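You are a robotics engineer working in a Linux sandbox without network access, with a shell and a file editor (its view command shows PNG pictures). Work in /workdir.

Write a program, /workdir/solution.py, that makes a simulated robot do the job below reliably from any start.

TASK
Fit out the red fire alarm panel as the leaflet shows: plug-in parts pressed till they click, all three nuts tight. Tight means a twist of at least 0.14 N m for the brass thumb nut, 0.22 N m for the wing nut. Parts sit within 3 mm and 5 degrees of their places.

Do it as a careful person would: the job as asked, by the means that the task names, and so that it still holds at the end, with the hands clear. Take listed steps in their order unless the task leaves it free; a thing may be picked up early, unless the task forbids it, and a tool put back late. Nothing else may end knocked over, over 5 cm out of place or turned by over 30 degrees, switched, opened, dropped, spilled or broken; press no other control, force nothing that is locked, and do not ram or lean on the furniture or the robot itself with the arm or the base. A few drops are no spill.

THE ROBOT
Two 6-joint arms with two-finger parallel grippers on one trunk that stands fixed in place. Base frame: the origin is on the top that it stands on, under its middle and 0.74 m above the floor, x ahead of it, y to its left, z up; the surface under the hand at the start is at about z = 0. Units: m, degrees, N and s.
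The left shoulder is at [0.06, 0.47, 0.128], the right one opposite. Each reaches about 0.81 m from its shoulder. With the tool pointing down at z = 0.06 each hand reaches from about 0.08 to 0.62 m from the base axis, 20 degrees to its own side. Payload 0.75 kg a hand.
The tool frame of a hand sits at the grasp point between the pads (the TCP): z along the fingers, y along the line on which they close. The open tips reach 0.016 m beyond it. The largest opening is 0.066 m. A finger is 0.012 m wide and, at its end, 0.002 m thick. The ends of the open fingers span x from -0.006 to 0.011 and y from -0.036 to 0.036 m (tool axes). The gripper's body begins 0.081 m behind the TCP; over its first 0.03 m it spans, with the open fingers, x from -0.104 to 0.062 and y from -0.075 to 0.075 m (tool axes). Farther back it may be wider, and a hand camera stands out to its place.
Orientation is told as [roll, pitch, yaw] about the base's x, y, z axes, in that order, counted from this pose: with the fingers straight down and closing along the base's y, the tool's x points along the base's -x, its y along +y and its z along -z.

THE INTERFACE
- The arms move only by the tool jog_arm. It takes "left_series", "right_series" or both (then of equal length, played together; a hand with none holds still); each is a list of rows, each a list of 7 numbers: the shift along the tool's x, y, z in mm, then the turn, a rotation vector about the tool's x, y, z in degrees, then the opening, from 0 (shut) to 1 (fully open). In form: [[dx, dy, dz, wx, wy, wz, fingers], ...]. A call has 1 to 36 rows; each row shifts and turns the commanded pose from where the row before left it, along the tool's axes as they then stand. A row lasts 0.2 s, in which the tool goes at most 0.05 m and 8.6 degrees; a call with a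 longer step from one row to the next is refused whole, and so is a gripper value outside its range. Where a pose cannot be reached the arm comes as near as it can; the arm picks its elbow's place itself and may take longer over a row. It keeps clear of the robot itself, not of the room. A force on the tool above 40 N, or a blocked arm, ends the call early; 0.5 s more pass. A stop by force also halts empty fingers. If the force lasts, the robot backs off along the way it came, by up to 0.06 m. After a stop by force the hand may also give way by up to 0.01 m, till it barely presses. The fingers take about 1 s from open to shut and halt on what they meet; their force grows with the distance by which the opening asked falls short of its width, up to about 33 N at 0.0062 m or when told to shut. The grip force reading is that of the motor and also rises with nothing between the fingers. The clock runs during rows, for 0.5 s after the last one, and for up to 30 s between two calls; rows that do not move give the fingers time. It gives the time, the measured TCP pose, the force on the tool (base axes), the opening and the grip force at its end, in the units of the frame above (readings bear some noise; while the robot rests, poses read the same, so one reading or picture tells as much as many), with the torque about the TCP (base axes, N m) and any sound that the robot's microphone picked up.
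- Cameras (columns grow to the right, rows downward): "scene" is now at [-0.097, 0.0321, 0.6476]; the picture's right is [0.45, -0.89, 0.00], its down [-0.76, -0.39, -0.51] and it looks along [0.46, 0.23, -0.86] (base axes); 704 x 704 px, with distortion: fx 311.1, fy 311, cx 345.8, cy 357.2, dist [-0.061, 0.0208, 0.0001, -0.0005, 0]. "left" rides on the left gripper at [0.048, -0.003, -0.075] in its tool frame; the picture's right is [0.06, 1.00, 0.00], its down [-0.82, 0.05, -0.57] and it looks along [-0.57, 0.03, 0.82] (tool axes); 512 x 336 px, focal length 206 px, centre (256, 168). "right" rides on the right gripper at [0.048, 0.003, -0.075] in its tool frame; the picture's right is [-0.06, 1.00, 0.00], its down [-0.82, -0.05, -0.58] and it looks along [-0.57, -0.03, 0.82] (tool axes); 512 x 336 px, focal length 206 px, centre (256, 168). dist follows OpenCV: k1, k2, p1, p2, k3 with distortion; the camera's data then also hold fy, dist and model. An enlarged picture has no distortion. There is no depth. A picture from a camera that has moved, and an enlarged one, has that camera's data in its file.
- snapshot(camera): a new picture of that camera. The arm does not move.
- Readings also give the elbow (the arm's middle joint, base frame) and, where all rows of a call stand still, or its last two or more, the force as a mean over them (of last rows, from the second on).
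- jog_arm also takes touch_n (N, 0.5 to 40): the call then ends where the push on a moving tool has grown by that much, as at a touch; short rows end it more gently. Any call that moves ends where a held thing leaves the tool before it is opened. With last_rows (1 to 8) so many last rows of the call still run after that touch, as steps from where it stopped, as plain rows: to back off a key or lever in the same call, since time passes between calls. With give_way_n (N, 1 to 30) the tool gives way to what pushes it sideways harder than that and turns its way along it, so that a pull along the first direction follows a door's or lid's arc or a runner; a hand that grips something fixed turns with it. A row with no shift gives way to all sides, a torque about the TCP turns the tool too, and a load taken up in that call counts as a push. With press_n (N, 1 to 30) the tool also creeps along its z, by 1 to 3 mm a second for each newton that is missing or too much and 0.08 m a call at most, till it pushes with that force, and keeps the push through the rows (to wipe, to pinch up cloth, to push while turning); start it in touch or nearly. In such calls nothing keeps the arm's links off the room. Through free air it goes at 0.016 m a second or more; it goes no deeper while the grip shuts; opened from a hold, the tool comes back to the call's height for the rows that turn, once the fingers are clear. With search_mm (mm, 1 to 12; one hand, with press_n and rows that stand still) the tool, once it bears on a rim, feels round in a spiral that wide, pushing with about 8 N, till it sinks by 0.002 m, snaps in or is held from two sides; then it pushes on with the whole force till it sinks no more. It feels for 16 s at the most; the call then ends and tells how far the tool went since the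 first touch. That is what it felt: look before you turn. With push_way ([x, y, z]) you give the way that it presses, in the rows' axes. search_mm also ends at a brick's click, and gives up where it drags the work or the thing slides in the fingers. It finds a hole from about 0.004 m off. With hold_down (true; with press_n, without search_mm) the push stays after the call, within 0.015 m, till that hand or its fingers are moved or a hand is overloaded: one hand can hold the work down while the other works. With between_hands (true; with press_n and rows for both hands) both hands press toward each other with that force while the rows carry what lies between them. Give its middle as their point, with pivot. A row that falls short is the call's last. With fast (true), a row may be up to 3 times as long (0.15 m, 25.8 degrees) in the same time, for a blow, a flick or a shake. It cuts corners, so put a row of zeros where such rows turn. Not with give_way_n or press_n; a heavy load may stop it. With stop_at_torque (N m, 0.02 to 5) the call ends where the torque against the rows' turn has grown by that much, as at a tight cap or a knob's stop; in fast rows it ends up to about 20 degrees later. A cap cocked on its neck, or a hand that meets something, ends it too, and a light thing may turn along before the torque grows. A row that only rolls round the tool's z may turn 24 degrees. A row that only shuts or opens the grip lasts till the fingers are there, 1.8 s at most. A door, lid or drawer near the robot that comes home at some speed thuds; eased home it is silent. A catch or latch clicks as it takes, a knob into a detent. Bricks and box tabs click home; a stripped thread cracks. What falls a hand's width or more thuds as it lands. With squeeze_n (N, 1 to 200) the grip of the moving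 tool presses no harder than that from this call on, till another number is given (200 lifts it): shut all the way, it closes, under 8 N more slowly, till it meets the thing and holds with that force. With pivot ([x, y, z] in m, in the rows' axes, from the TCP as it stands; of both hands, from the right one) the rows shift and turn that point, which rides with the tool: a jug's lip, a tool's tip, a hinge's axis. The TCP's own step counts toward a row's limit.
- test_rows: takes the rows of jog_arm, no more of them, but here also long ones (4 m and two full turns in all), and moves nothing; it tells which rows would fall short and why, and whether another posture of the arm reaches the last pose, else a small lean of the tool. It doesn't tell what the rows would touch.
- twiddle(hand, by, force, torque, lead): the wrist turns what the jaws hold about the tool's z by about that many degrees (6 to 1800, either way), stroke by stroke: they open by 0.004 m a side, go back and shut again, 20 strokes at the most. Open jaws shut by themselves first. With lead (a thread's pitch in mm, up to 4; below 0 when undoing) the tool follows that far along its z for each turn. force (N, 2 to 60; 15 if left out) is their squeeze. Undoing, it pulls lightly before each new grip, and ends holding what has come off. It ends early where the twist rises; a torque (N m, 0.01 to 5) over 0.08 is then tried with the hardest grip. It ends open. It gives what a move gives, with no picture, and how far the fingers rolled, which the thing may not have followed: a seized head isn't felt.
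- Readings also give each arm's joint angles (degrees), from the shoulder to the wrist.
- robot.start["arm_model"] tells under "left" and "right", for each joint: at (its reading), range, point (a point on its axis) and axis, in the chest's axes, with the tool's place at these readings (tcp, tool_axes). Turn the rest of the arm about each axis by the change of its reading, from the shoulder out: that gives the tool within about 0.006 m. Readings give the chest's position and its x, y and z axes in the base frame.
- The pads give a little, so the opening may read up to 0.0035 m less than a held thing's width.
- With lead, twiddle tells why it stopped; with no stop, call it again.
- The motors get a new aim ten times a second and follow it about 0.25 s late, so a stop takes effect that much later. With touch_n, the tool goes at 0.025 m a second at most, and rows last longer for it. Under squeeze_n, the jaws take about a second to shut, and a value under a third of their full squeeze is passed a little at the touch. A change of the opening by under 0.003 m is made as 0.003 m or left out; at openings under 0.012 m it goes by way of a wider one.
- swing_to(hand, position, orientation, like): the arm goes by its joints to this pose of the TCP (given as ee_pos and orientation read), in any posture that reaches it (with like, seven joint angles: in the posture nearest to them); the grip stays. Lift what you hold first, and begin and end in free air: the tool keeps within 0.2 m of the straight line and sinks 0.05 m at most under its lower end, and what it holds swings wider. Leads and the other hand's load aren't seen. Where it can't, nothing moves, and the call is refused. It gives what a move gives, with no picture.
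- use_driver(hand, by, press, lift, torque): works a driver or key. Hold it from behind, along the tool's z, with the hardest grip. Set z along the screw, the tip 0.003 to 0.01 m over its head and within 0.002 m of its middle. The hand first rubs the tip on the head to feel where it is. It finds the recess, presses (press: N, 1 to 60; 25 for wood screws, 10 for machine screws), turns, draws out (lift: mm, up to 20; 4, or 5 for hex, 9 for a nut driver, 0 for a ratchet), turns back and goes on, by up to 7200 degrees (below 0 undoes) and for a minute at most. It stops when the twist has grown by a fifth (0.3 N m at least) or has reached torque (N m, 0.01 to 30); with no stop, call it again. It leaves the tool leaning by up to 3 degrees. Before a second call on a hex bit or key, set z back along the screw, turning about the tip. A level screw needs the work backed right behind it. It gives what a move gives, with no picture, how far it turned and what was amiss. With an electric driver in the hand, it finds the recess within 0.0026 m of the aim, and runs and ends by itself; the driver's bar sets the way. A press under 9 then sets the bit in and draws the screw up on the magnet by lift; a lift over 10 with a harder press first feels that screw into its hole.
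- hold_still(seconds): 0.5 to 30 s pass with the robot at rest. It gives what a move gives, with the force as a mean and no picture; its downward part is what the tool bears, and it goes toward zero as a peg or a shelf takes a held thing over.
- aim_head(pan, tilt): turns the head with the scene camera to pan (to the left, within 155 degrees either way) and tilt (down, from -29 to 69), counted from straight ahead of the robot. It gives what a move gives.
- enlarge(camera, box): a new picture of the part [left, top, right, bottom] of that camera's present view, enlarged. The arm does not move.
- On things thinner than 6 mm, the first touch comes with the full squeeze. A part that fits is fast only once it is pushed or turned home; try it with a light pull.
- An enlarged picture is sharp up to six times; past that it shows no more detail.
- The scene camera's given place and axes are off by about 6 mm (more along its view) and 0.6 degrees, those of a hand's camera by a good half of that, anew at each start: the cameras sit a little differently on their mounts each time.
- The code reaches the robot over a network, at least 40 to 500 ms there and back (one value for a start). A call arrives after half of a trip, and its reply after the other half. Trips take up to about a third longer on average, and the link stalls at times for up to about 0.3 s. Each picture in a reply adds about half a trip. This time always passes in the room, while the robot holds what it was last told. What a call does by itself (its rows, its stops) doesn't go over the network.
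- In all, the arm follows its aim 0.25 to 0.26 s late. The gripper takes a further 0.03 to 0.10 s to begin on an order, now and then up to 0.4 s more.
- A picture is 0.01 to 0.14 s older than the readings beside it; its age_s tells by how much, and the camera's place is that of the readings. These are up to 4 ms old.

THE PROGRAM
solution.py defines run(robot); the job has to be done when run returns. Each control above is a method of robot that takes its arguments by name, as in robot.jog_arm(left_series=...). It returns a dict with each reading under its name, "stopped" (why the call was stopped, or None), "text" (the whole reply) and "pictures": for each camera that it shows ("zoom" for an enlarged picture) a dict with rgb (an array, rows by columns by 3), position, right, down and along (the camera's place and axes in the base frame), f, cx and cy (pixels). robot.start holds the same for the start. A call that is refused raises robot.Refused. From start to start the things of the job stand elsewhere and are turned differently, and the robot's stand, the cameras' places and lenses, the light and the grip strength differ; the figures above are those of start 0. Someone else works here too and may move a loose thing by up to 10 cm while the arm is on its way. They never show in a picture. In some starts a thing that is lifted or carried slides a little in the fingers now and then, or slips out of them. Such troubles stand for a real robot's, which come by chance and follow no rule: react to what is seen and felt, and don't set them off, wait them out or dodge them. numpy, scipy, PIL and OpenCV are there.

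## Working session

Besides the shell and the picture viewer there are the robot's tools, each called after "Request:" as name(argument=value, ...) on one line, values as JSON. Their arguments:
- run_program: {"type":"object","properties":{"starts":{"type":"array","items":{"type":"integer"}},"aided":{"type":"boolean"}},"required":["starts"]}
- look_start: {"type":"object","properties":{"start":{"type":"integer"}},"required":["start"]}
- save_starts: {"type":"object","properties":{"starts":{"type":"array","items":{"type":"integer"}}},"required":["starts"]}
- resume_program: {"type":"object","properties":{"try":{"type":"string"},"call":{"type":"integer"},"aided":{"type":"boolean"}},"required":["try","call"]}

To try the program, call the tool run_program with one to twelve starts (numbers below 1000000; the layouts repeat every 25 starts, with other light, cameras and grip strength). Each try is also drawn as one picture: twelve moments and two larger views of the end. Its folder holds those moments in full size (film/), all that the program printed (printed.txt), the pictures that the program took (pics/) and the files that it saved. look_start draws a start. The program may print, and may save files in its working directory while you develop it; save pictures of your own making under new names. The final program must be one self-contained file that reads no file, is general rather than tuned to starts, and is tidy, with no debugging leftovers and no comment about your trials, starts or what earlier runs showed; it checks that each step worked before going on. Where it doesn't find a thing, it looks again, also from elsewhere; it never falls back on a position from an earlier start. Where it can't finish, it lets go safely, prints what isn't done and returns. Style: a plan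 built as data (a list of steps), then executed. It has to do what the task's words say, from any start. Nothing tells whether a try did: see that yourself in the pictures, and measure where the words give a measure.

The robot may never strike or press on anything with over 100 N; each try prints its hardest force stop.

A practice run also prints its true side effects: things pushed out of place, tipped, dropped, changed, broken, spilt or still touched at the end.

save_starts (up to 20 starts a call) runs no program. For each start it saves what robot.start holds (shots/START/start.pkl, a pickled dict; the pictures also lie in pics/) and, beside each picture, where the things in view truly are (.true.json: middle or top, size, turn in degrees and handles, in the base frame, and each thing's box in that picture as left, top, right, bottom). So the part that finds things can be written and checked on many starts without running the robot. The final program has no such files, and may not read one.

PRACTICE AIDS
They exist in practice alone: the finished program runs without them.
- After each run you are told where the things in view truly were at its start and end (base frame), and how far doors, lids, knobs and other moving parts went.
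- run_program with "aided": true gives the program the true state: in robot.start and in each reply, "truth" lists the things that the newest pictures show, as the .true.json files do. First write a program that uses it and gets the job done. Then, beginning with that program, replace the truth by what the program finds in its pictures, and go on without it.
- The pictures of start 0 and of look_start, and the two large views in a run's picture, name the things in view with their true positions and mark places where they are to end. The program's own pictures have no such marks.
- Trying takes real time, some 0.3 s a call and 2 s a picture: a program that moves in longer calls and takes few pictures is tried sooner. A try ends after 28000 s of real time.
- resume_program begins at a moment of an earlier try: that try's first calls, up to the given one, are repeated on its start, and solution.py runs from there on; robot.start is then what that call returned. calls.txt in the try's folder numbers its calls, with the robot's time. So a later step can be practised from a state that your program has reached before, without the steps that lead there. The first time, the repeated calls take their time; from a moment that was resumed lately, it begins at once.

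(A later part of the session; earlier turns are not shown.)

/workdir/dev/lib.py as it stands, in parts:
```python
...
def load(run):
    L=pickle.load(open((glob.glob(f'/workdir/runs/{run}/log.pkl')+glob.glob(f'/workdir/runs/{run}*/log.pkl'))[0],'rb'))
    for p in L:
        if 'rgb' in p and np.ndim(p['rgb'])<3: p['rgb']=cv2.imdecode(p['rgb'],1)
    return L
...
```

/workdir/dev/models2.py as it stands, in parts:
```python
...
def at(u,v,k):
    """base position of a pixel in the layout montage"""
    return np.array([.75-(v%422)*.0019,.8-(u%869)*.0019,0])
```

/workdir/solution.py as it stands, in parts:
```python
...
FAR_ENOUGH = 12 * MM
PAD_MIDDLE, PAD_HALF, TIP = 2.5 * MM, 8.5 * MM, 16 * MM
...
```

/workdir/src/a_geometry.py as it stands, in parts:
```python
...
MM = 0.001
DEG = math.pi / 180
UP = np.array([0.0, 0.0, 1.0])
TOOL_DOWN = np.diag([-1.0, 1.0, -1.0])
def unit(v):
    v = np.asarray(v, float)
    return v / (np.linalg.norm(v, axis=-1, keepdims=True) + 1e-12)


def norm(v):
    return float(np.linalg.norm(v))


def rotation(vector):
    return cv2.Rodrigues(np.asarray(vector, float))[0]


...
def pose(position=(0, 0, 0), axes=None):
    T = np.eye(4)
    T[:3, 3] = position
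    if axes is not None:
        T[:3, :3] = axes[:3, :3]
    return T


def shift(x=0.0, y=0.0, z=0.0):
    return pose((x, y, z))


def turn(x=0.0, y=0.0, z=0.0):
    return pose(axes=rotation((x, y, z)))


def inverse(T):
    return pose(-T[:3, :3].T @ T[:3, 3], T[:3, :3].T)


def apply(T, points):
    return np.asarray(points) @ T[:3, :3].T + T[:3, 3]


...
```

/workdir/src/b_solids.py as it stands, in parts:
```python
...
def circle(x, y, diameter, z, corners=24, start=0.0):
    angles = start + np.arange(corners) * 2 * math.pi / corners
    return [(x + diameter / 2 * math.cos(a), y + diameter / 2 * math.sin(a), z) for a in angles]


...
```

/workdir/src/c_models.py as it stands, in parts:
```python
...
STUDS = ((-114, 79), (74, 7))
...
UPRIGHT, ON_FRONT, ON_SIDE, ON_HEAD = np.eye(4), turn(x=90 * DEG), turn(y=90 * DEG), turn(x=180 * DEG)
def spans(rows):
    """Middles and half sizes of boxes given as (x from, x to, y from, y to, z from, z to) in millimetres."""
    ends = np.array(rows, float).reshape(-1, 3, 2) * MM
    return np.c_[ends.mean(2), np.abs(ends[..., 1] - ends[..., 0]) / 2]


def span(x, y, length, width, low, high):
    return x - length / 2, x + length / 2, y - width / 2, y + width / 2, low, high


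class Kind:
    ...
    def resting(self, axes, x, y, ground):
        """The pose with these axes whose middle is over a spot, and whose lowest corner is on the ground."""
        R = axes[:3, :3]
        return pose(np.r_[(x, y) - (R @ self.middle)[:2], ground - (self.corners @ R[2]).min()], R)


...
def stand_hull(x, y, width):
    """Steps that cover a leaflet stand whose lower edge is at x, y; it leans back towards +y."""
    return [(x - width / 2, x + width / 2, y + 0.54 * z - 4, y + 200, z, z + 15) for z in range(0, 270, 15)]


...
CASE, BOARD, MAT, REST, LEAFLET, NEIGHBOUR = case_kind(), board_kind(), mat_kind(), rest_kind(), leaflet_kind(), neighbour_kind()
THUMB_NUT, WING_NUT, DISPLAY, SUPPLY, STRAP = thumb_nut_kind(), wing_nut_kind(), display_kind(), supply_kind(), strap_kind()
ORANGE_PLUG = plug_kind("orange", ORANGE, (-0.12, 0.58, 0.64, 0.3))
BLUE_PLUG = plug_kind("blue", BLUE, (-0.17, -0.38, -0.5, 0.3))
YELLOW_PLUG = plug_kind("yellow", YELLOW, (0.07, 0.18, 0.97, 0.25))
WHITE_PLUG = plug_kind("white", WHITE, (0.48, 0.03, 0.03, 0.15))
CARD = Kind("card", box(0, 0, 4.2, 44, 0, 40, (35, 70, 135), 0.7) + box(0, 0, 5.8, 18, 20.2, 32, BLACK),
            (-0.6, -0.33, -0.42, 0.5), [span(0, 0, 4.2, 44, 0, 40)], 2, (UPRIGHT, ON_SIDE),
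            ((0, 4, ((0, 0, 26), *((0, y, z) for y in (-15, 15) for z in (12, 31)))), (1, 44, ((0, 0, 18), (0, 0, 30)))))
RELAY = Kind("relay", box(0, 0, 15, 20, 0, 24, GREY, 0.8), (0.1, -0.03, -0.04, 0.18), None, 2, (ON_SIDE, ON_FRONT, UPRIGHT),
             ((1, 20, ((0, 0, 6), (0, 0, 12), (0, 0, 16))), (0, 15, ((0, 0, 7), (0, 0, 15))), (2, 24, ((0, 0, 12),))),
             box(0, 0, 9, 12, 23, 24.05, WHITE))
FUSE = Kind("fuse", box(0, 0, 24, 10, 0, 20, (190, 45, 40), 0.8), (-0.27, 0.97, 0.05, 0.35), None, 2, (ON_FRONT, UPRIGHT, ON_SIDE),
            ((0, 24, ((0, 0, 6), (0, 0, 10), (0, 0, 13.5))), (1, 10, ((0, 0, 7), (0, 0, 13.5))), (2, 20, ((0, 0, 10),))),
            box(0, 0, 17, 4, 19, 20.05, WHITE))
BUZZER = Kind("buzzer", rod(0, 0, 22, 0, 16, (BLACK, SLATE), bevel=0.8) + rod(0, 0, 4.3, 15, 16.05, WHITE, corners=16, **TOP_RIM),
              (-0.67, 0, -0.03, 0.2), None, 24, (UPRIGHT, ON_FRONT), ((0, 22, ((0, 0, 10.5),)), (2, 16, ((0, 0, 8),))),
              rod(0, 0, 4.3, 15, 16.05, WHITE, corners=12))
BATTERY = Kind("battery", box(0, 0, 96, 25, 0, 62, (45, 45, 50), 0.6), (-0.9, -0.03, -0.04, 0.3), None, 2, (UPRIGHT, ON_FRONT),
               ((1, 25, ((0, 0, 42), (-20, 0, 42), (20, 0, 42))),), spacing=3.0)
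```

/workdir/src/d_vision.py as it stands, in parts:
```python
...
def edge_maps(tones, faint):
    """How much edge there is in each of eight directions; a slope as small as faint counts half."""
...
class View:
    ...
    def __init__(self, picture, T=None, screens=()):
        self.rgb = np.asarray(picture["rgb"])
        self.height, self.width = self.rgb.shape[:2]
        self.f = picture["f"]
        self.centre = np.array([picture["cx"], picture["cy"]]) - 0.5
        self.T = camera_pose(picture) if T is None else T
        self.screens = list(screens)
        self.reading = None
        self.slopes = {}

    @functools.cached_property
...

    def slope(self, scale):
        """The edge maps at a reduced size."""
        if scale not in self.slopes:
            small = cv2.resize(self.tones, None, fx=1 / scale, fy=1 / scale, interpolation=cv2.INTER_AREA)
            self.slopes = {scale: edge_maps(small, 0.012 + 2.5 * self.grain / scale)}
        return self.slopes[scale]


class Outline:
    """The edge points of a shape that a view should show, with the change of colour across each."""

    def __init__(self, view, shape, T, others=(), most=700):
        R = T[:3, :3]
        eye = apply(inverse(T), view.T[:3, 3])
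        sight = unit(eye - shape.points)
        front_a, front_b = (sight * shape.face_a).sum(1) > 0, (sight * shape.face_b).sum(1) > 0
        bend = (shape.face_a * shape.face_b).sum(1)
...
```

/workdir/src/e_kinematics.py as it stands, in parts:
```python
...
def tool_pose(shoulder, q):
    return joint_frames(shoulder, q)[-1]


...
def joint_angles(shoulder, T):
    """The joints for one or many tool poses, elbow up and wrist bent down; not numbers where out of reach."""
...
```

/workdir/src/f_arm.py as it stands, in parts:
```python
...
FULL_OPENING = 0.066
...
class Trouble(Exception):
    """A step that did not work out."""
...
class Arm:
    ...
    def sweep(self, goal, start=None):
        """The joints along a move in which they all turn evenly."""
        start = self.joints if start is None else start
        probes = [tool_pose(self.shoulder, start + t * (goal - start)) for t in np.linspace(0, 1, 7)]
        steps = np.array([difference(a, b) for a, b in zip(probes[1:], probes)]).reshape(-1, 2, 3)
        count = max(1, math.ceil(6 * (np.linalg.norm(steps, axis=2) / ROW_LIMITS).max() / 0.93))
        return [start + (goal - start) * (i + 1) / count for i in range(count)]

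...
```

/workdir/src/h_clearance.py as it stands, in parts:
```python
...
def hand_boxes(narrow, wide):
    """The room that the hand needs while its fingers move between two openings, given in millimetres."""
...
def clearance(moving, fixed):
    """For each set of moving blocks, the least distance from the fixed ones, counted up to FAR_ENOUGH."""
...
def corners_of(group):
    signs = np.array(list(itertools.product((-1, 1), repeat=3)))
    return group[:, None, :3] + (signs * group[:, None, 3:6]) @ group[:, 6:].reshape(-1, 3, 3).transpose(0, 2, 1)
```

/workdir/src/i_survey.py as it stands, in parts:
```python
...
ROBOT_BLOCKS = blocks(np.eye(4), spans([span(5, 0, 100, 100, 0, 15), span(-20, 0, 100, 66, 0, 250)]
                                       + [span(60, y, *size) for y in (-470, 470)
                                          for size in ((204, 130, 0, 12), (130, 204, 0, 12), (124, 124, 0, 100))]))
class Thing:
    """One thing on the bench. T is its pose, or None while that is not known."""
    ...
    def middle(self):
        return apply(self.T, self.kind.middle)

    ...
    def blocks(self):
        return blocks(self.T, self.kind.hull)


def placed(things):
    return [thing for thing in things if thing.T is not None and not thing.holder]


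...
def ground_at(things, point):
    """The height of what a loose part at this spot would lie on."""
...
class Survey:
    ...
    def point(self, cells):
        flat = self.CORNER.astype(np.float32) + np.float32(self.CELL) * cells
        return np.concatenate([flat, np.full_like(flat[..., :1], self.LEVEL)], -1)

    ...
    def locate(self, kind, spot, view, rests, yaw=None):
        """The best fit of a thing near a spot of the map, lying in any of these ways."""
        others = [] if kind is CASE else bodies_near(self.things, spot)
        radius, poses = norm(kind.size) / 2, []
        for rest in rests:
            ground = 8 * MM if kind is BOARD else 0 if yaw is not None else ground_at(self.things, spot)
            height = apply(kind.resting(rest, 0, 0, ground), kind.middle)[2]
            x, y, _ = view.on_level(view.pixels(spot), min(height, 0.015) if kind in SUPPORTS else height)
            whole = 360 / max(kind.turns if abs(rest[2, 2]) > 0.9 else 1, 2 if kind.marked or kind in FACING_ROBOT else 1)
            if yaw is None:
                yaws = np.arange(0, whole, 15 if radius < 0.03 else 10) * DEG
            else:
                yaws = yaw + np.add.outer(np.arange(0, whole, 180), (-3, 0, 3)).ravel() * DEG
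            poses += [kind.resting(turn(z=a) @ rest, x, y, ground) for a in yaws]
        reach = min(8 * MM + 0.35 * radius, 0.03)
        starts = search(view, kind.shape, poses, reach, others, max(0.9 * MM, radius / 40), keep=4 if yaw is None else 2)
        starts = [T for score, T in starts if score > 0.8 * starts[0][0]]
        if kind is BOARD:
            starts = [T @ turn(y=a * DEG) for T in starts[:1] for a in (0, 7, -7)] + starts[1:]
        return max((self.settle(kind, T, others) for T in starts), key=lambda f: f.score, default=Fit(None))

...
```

View /workdir/tmp/a.jpg

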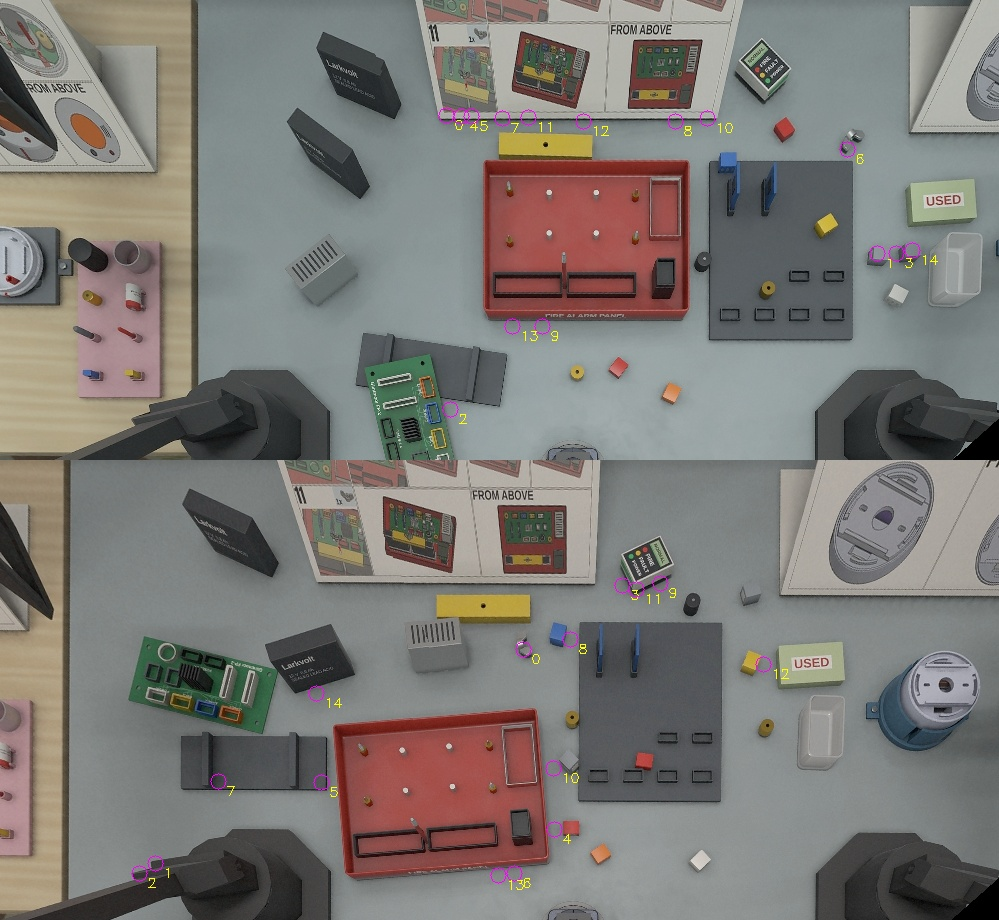

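```bash
cd /workdir; python3 - <<'E'
p='src/c_models.py';s=open(p).read()
s=s.replace("y + 0.54 * z - 4, y + 200","y + 0.54 * z - 9, y + 200")
open(p,'w').write(s)
p='src/i_survey.py';s=open(p).read()
s=s.replace("reach = min(8 * MM + 0.35 * radius, 0.03)","reach = min(12 * MM + 0.3 * radius, 0.03)")
open(p,'w').write(s)
p='src/d_vision.py';s=open(p).read()
a=s.index("    def slope(self");b=s.index("class Outline")
s=s[:a]+'''    @functools.lru_cache(maxsize=2)
    def slope(self, scale):
        """The edge maps at a reduced size."""
        small = cv2.resize(self.tones, None, fx=1 / scale, fy=1 / scale, interpolation=cv2.INTER_AREA)
        return edge_maps(small, 0.012 + 2.5 * self.grain / scale)


'''+s[b:]
s=s.replace("        self.slopes = {}\n","")
open(p,'w').write(s)
E
cat > src/j_planning.py <<'E'
# ---------------------------------------------------------------------------
# Planning: which hand takes a thing how, and where it is set down for a new grasp if one will not do.
# ---------------------------------------------------------------------------

ROOM_BLOCKS = blocks(np.eye(4), spans([(-500, 1000, -1500, 1500, -100, 0), (735, 1000, -1500, 1500, 0, 1000)]))
EASY_LOW, EASY_HIGH = np.array([[-170, -100, 27, -85, 15, -168], [170, 68.5, 148, 85, 120, 168]]) * DEG
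EASE = np.array([10, 6, 25, 35, 20, 25]) * DEG
MOST_TILT = 50 * DEG
HOVER = 0.04
SPARE_OPENING = 7
COST_OF_SETTING_DOWN = 3.0
NUTS = (THUMB_NUT, WING_NUT)
NUT_AXIS = 1.2 * MM


def obstacles(things):
    return np.vstack([ROOM_BLOCKS, ROBOT_BLOCKS, *(thing.blocks for thing in placed(things))])


def opening_for(width):
    """How far the fingers open, in millimetres, to take or leave something so wide."""
    return min(max(width + SPARE_OPENING, 13), FULL_OPENING / MM)


def tilts(tools):
    return np.arccos(np.clip(-tools[..., 2, 2], -1, 1))


def posture_cost(q):
    room = np.nan_to_num(np.minimum(q - EASY_LOW, EASY_HIGH - q), nan=-1)
    return np.where((room > 0).all(-1), (np.maximum(1 - room / EASE, 0) ** 2).sum(-1), np.inf)


def reach_cost(arm, tools):
    """How ill these poses, and those above them, suit an arm."""
    return sum(posture_cost(joint_angles(arm.shoulder, shift(z=z) @ tools)) for z in (0, HOVER)) + (tilts(tools) / MOST_TILT) ** 2


def crowding_cost(tools, widths, fixed, rises=(0, 0.015, HOVER)):
    """How near the hand comes to other things on its way down to these poses."""
    gap = np.zeros(len(tools))
    for width in np.unique(widths):
        boxes = hand_boxes(width, opening_for(width))
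        gap[widths == width] = np.min([clearance(blocks(shift(z=z) @ tools[widths == width], boxes), fixed) for z in rises], 0)
    return np.where(gap > 0.5 * MM, 2.5 * np.maximum(1 - gap / (5 * MM), 0) ** 2 + 0.5 * (1 - gap / FAR_ENOUGH), np.inf)


@functools.lru_cache(maxsize=None)
def grasps_of(kind):
    """The tool's poses in a thing's own frame, the widths gripped there, and the cost of each grasp."""
    rows = []
    for axis, width, spots in kind.grips:
        for spot, angle, flip, depth in itertools.product(spots, range(0, 360, 15), (1, -1)[:2 if kind.turns == 1 or axis == 2 else 1],
                                                          (2.5, -0.5)):
            y = flip * np.eye(3)[axis]
            z = rotation(y * angle * DEG) @ np.eye(3)[axis - 1]
            tool = pose(np.multiply(spot, MM), np.c_[np.cross(y, z), y, z])
            tool = tool @ shift(-NUT_AXIS if kind in NUTS else -PAD_MIDDLE, 0, depth * MM - TIP)
            rows.append((tool, width, 0.3 * (depth < 0) + 1.5 * norm(spot[:2]) * MM / kind.size.max()))
    tools, widths, costs = map(np.array, zip(*rows))
    own = blocks(np.eye(4), kind.hull)
    free = np.array([clearance(blocks(tool[None], hand_boxes(w + 1, opening_for(w))), own)[0] > 0 for tool, w in zip(tools, widths)])
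    return tools[free], widths[free], costs[free]


def clear_spots(things, kind):
    """Spots where a thing can be set down, within reach of both hands and of each."""
    grid = np.array(list(itertools.product(np.arange(0.08, 0.5, 0.02), np.arange(-0.4, 0.41, 0.02), [0])))
    radius, fixed = norm(kind.size[:2]) / 2 + 4 * MM, obstacles(things)
    grid[:, 2] = [ground_at(things, point) for point in grid]
    probes = np.array([pose(point) for point in grid])
    rim = np.array(circle(0, 0, 2 * radius, 0, 8))
    level = [point[2] < 8 * MM and all(abs(ground_at(things, point + p) - point[2]) < MM for p in rim) for point in grid]
    cost = np.where(level, 0.0, np.inf)
    for weight, spare, low in ((np.inf, 0, 2), (2, 15, 8), (1, 35, 15), (0.5, 80, 45)):
        side = 2 * (radius / MM + spare)
        cost += np.where(clearance(blocks(probes, spans([span(0, 0, side, side, low, 150)])), fixed) > 0, 0, weight)
    spots = []
    for wish in ((0.17, 0), (0.2, 0), (0.22, 0.15), (0.22, -0.15)):
        best = np.argmin(cost + np.linalg.norm((grid[:, :2] - wish) * (5, 20), axis=1))
        spots += [grid[best]] * bool(np.isfinite(cost[best]))
        cost[np.linalg.norm(grid - grid[best], axis=1) < 0.05] = np.inf
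    return spots


class Route:
    """The cheapest chain of grasps that takes a thing from where it is to its seat."""

    def __init__(self, arms, things, thing, seat, tilt_cost, shunned=()):
        self.arms, self.thing, self.kind, self.shunned = arms, thing, thing.kind, shunned
        self.others = [t for t in things if t is not thing]
        self.fixed = obstacles(self.others)
        self.tools, self.widths, self.own_cost = grasps_of(self.kind)
        if thing.holder:
            self.tools = np.vstack([inverse(thing.grasp)[None], self.tools])
            self.widths, self.own_cost = np.r_[thing.width, self.widths], np.r_[0, self.own_cost]
        self.seat, self.stations, self.station_costs = seat, [], np.zeros((0, len(arms), len(self.tools)))
        tilt = tilts(self.tools)
        self.seat_costs = self.site_costs(seat)[0] + tilt_cost * (tilt / (45 * DEG)) ** 2
        if self.kind in NUTS:
            self.seat_costs[:, (tilt > 6 * DEG) | (np.linalg.norm(apply_all(self.tools, TIP * UP)[:, :2], axis=1) > 3.5 * MM)] = np.inf
        if thing.holder:
            self.first_costs = np.full_like(self.seat_costs, np.inf)
            self.first_costs[arms.index(thing.holder), 0] = 0
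        else:
            lying = shift(z=max(0, ground_at(self.others, thing.middle) - apply(thing.T, self.kind.corners)[:, 2].min())) @ thing.T
            self.first_costs, variants = self.site_costs(lying, as_found=True)
        self.solve()
        if self.cost > COST_OF_SETTING_DOWN + 1 + self.first_costs.min():
            self.add_stations()
        self.arm, self.width = arms[self.first[0]], self.widths[self.first[1]]
        if not thing.holder:
            self.grasp = inverse(self.kind.likenesses[variants[self.first]] @ self.tools[self.first[1]])

    def site_costs(self, T, as_found=False):
        """The cost of each grasp for each arm at a pose of the thing, and which of its likenesses that is for."""
        tools = (T @ self.kind.likenesses)[:, None] @ self.tools
        limits = np.where(np.arange(len(self.tools)) == 0, MOST_TILT + 8 * DEG * bool(self.thing.holder), MOST_TILT)
        costs = np.full((len(self.arms), *tools.shape[:2]), np.inf)
        upright = tilts(tools) < limits
        for cost, arm in zip(costs, self.arms):
            cost[upright] = reach_cost(arm, tools[upright])
            if as_found:
                cost[upright] += 0.15 * np.nan_to_num(np.abs(joint_angles(arm.shoulder, tools[upright]) - arm.joints)).max(1)
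            for shunned_arm, tool in self.shunned:
                cost += 2.0 * (shunned_arm is arm) * (np.abs(tools - tool)[..., :3, :] * (1, 1, 1, 10) < 0.35).all((-1, -2))
        usable = np.isfinite(costs).any(0)
        costs[:, usable] += crowding_cost(tools[usable], np.broadcast_to(self.widths, usable.shape)[usable], self.fixed)
        return costs.min(1) + self.own_cost, costs.argmin(1)

    def add_stations(self):
        """Adds places to set the thing down; those that the route uses are then weighed with the things round them."""
        kind, tables, spots = self.kind, [], clear_spots(self.others, self.kind)
        for rest in kind.stable_rests:
            lying = kind.resting(rest, 0, 0, 0)
            tools = (lying @ kind.likenesses)[:, None] @ self.tools
            variant, grasp = np.nonzero(tilts(tools) < MOST_TILT + 3 * DEG)
            low = crowding_cost(tools[variant, grasp], self.widths[grasp], ROOM_BLOCKS[:1], (0,))
            variant, grasp, low = (a[np.isfinite(low)] for a in (variant, grasp, low))
            for spot, yaw in itertools.product(spots, range(0, 360 // (kind.turns if rest is UPRIGHT else 1), 30)):
                place = pose(spot) @ turn(z=yaw * DEG)
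                table = np.full(self.seat_costs.shape, np.inf)
                for row, arm in zip(table, self.arms):
                    np.minimum.at(row, grasp, reach_cost(arm, place @ tools[variant, grasp]) + low)
                self.stations.append(place @ lying)
                tables.append(table + self.own_cost)
        self.station_costs, weighed = np.array(tables).reshape(-1, *self.seat_costs.shape), set()
        for _ in range(40):
            unweighed = set(self.solve()) - weighed
            if not unweighed:
                break
            for i in unweighed:
                self.station_costs[i] = self.site_costs(self.stations[i])[0]
            weighed |= unweighed

    def solve(self):
        """Works back from the seat; gives the numbers of the stations on the best route."""
        holding, levels = self.seat_costs, []
        for _ in range(2 if self.stations else 0):
            onward = (self.station_costs + holding).reshape(len(self.stations), -1)
            via = self.station_costs + (onward.min(1) + COST_OF_SETTING_DOWN)[:, None, None]
            levels.append((np.where(via.min(0) < self.seat_costs, via.argmin(0), -1), onward.argmin(1)))
            holding = np.minimum(self.seat_costs, via.min(0))
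        total = self.first_costs + holding
        self.cost, self.first = total.min(), np.unravel_index(total.argmin(), total.shape)
        state, used, self.states = self.first, [], [self.first]
        for choice, onward in reversed(levels):
            if choice[state] < 0:
                break
            used.append(choice[state])
            state = np.unravel_index(onward[used[-1]], total.shape)
            self.states.append(state)
        self.station = self.stations[used[0]] if used else None
        return used

    def next_pose(self):
        """Where the held thing goes next, turned as suits the hand best."""
        T = self.seat if self.station is None else self.station
        return T @ self.kind.likenesses[self.site_costs(T)[1][self.first]]


def travel_path(arm, goal, fixed, load=None):
    """Joints that take the hand, and the blocks that it carries, clear of everything to the goal."""
    width = round(arm.jaws / MM)
    own = blocks(np.eye(4), hand_boxes(min(width, round(arm.opening / MM)), max(width, round(arm.opening / MM))))
    own = own if load is None else np.vstack([own, load])

    def carried(q):
        T = tool_pose(arm.shoulder, q)
        return np.c_[apply(T, own[:, :3]), own[:, 3:6] + FAR_ENOUGH, (T[:3, :3] @ own[:, 6:].reshape(-1, 3, 3)).reshape(-1, 9)]

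    def ways_out(q):
        T, lowest = tool_pose(arm.shoulder, q), corners_of(carried(q))[..., 2].min()
        inward = unit((arm.shoulder[:3, 3] - T[:3, 3]) * (1, 1, 0))
        poses = [pose(back * inward + max(height - lowest, 0.01) * UP) @ T for height in (0.06, 0.1, 0.16) for back in (0, 0.03, 0.08)]
        above = [p for p in joint_angles(arm.shoulder, np.array(poses)) if np.isfinite(posture_cost(p))]
        above.append(q + np.array([0, -1, 0, 0, 1, 0]) * max(0.12 - lowest, 0.02) / 0.5)
        return [[q], *([q, p] for p in above), *([q, p, np.r_[p[0], -5 * DEG, 100 * DEG, 0, 85 * DEG, p[5]]] for p in above)]

    @functools.lru_cache(maxsize=None)
    def tightness(a, b):
        a, b = np.array(a), np.array(b)
        samples = [a + t * (b - a) for t in np.linspace(0, 1, 2 + int(np.abs((b - a) * (20, 20, 15, 8, 8, 5)).max()))]
        gaps_along = clearance(np.array([carried(q) for q in samples]), fixed)
        return max(0.0, min(gaps_along[0], gaps_along[-1], 8 * MM) - gaps_along.min() - MM)

    def length(stops):
        return sum(0.15 + np.abs((b - a) * (1.5, 3, 2, 1, 1, 1)).max() for a, b in itertools.pairwise(stops))

    best, least = None, 8 * MM
    for stops in sorted((out + back[::-1] for out in ways_out(arm.joints) for back in ways_out(goal)), key=length):
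        worst = max(tightness(tuple(a), tuple(b)) for a, b in itertools.pairwise(stops))
        if worst < least:
            best, least = stops, worst
        if least == 0:
            break
    if best is None:
        raise Trouble(f"no clear way for the {arm.side} arm")
    return [q for a, b in itertools.pairwise(best) for q in [*arm.sweep(b, a), b]]
E
python3 - <<'E'
p='/workdir/src/j_planning.py';s=open(p).read()
s=s.replace("np.linalg.norm(apply_all(self.tools, TIP * UP)[:, :2], axis=1)","np.linalg.norm((self.tools @ (0, 0, TIP, 1))[:, :2], axis=1)")
s=s.replace("for rest in kind.stable_rests:","for rest in {id(rest): rest for rest in (UPRIGHT, kind.rests[0])}.values():")
open(p,'w').write(s)
E
cat > dev/t_plan.py <<'E'
exec(open('/workdir/dev/lib.py').read())
KINDS={k.name:k for k in globals().values() if isinstance(k,Kind)}
class A:
    def __init__(s,side,y): s.side=side;s.shoulder=shift(.06,y,.128);s.joints=joint_angles(s.shoulder,pose((.24,y*1.06,.3),TOOL_DOWN))
B=lambda x,y:(x-20,y+43,18)
SEATS=[(BOARD,(-20,43,16)),*[(THUMB_NUT,(*s,18)) for s in STUDS],*zip((ORANGE_PLUG,BLUE_PLUG,YELLOW_PLUG,WHITE_PLUG),[B(x,36) for x in(-57,-19,19,57)]),(CARD,B(-76,-8)),(CARD,B(-42,-8)),(RELAY,B(42,2)),(RELAY,B(74,2)),
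 (BUZZER,B(60,-32)),(FUSE,B(-12,-36)),(FUSE,B(24,-36)),(DISPLAY,(113,-60,36)),(SUPPLY,(118,52,6)),(BATTERY,(-87,-62,6)),(BATTERY,(23,-62,6)),(STRAP,(-32,-62,59)),(WING_NUT,(-32,-62,71))]
arms=[A('L',.47),A('R',-.47)]
for k in sys.argv[1:]:
    things=[]
    for n,T in pickle.load(open(f'/workdir/tmp/found{k}.pkl','rb')): t=Thing(KINDS[n]);t.T=T;things.append(t)
    case=things[0].T;t0=time.time();s=f'{k} ({case[0,3]:.2f},{case[1,3]:.2f}): '
    for kind,p in SEATS:
        seat=case@shift(*np.array(p)*MM);c=[t for t in things if t.kind is kind and not t.fitted and t.T is not None]
        if not c: s+=f'{kind.name[:4]} none; ';continue
        rs=[Route(arms,things,t,seat,5) for t in c];r=min(rs,key=lambda r:r.cost)
        if np.isfinite(r.cost): s+=f'{kind.name[:4]} {"".join(arms[a].side for a,g in r.states)}{tilts(r.tools[r.states[-1][1]])/DEG:.0f}:{r.cost:.0f} '
        else: s+=f'{kind.name[:4]} !!!({r.first_costs.min():.0f},{r.seat_costs.min():.0f},{r.thing.middle.round(2)}) '
        r.thing.T=seat;r.thing.fitted=True
    print(s,f'{time.time()-t0:.0f}s')
E
python3 dev/t_survey.py 4 7 11; python3 dev/t_plan.py 0 1 2 > tmp/o1 & python3 dev/t_plan.py 3 4 5; wait; cat tmp/o1
```

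```text
4 | relay 43 72;43 0 72;  total 14.1
7 | relay!![3, 7] 35 71;35 39 43 0 0;35 44 0 35 48 0 0 0 0 2s;  total 14.9
11 | display!![23] 86; | wing nut 47 42 34 26 46 3s;47 0 1 0 27 10 0 25 7 6s;  total 19.6
3 (0.35,0.13): circ L0:1 thum L0:1 thum RL0:4 oran RLL0:11 blue LL0:7 yell RL15:10 whit RL0:7 card RL0:3 card L30:4 rela RL0:6 rela LLL0:10 buzz L0:1 fuse RL0:7 fuse RL0:7 disp R0:1 powe L15:3 batt L0:0 batt L0:0 stra L0:3 wing RRL0:11  21s
4 (0.35,-0.02): circ L0:2 thum L0:1 thum R0:1 oran LL0:7 blue RRL15:12 yell RR15:10 whit RRR0:12 card R30:3 card R15:1 rela RR0:7 rela RR0:7 buzz R0:1 fuse LLL0:12 fuse RRR0:12 disp R15:1 powe LR0:4 batt L0:0 batt L0:1 stra L0:5 wing RRR0:10  25s
5 (0.35,-0.01): circ L15:2 thum RL0:5 thum !!!(0,0,[ 0.29 -0.19  0.01]) oran RLL0:11 blue RLL0:12 yell RR15:8 whit RRR0:12 card R30:3 card R15:1 rela RRR0:10 rela RRR0:11 buzz R0:2 fuse RRL0:13 fuse RRR0:14 disp R15:1 powe LR0:4 batt L0:0 batt L0:0 stra R15:2 wing RRR0:11  32s
0 (0.34,0.29): circ L0:0 thum L0:1 thum RL0:4 oran RL0:7 blue LLL0:11 yell LLL0:11 whit LL0:7 card L0:0 card L0:1 rela LL0:7 rela LL0:8 buzz L0:1 fuse RLL0:12 fuse LLL0:13 disp RL0:6 powe L0:1 batt L0:1 batt L0:0 stra L0:2 wing !!!(inf,0,[ 0.6  -0.    0.01])  19s
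1 (0.35,0.03): circ L15:2 thum RL0:4 thum R0:2 oran RLL0:12 blue LL0:8 yell LL0:8 whit RLL15:12 card RL0:3 card R30:3 rela RR15:10 rela RRR0:10 buzz R0:1 fuse RLL0:12 fuse RLL0:12 disp R0:0 powe LR0:4 batt L0:0 batt L0:0 stra L0:3 wing RLL0:11  30s
2 (0.34,0.19): circ L0:1 thum L0:1 thum RL0:4 oran RLL0:12 blue RLL0:12 yell RLL0:11 whit LLL0:11 card L15:1 card L15:2 rela LL0:8 rela LLL0:10 buzz RL0:5 fuse RLL0:12 fuse LRL0:13 disp RL0:7 powe L0:1 batt L0:0 batt L0:0 stra L0:1 wing RRL0:10  29s
```

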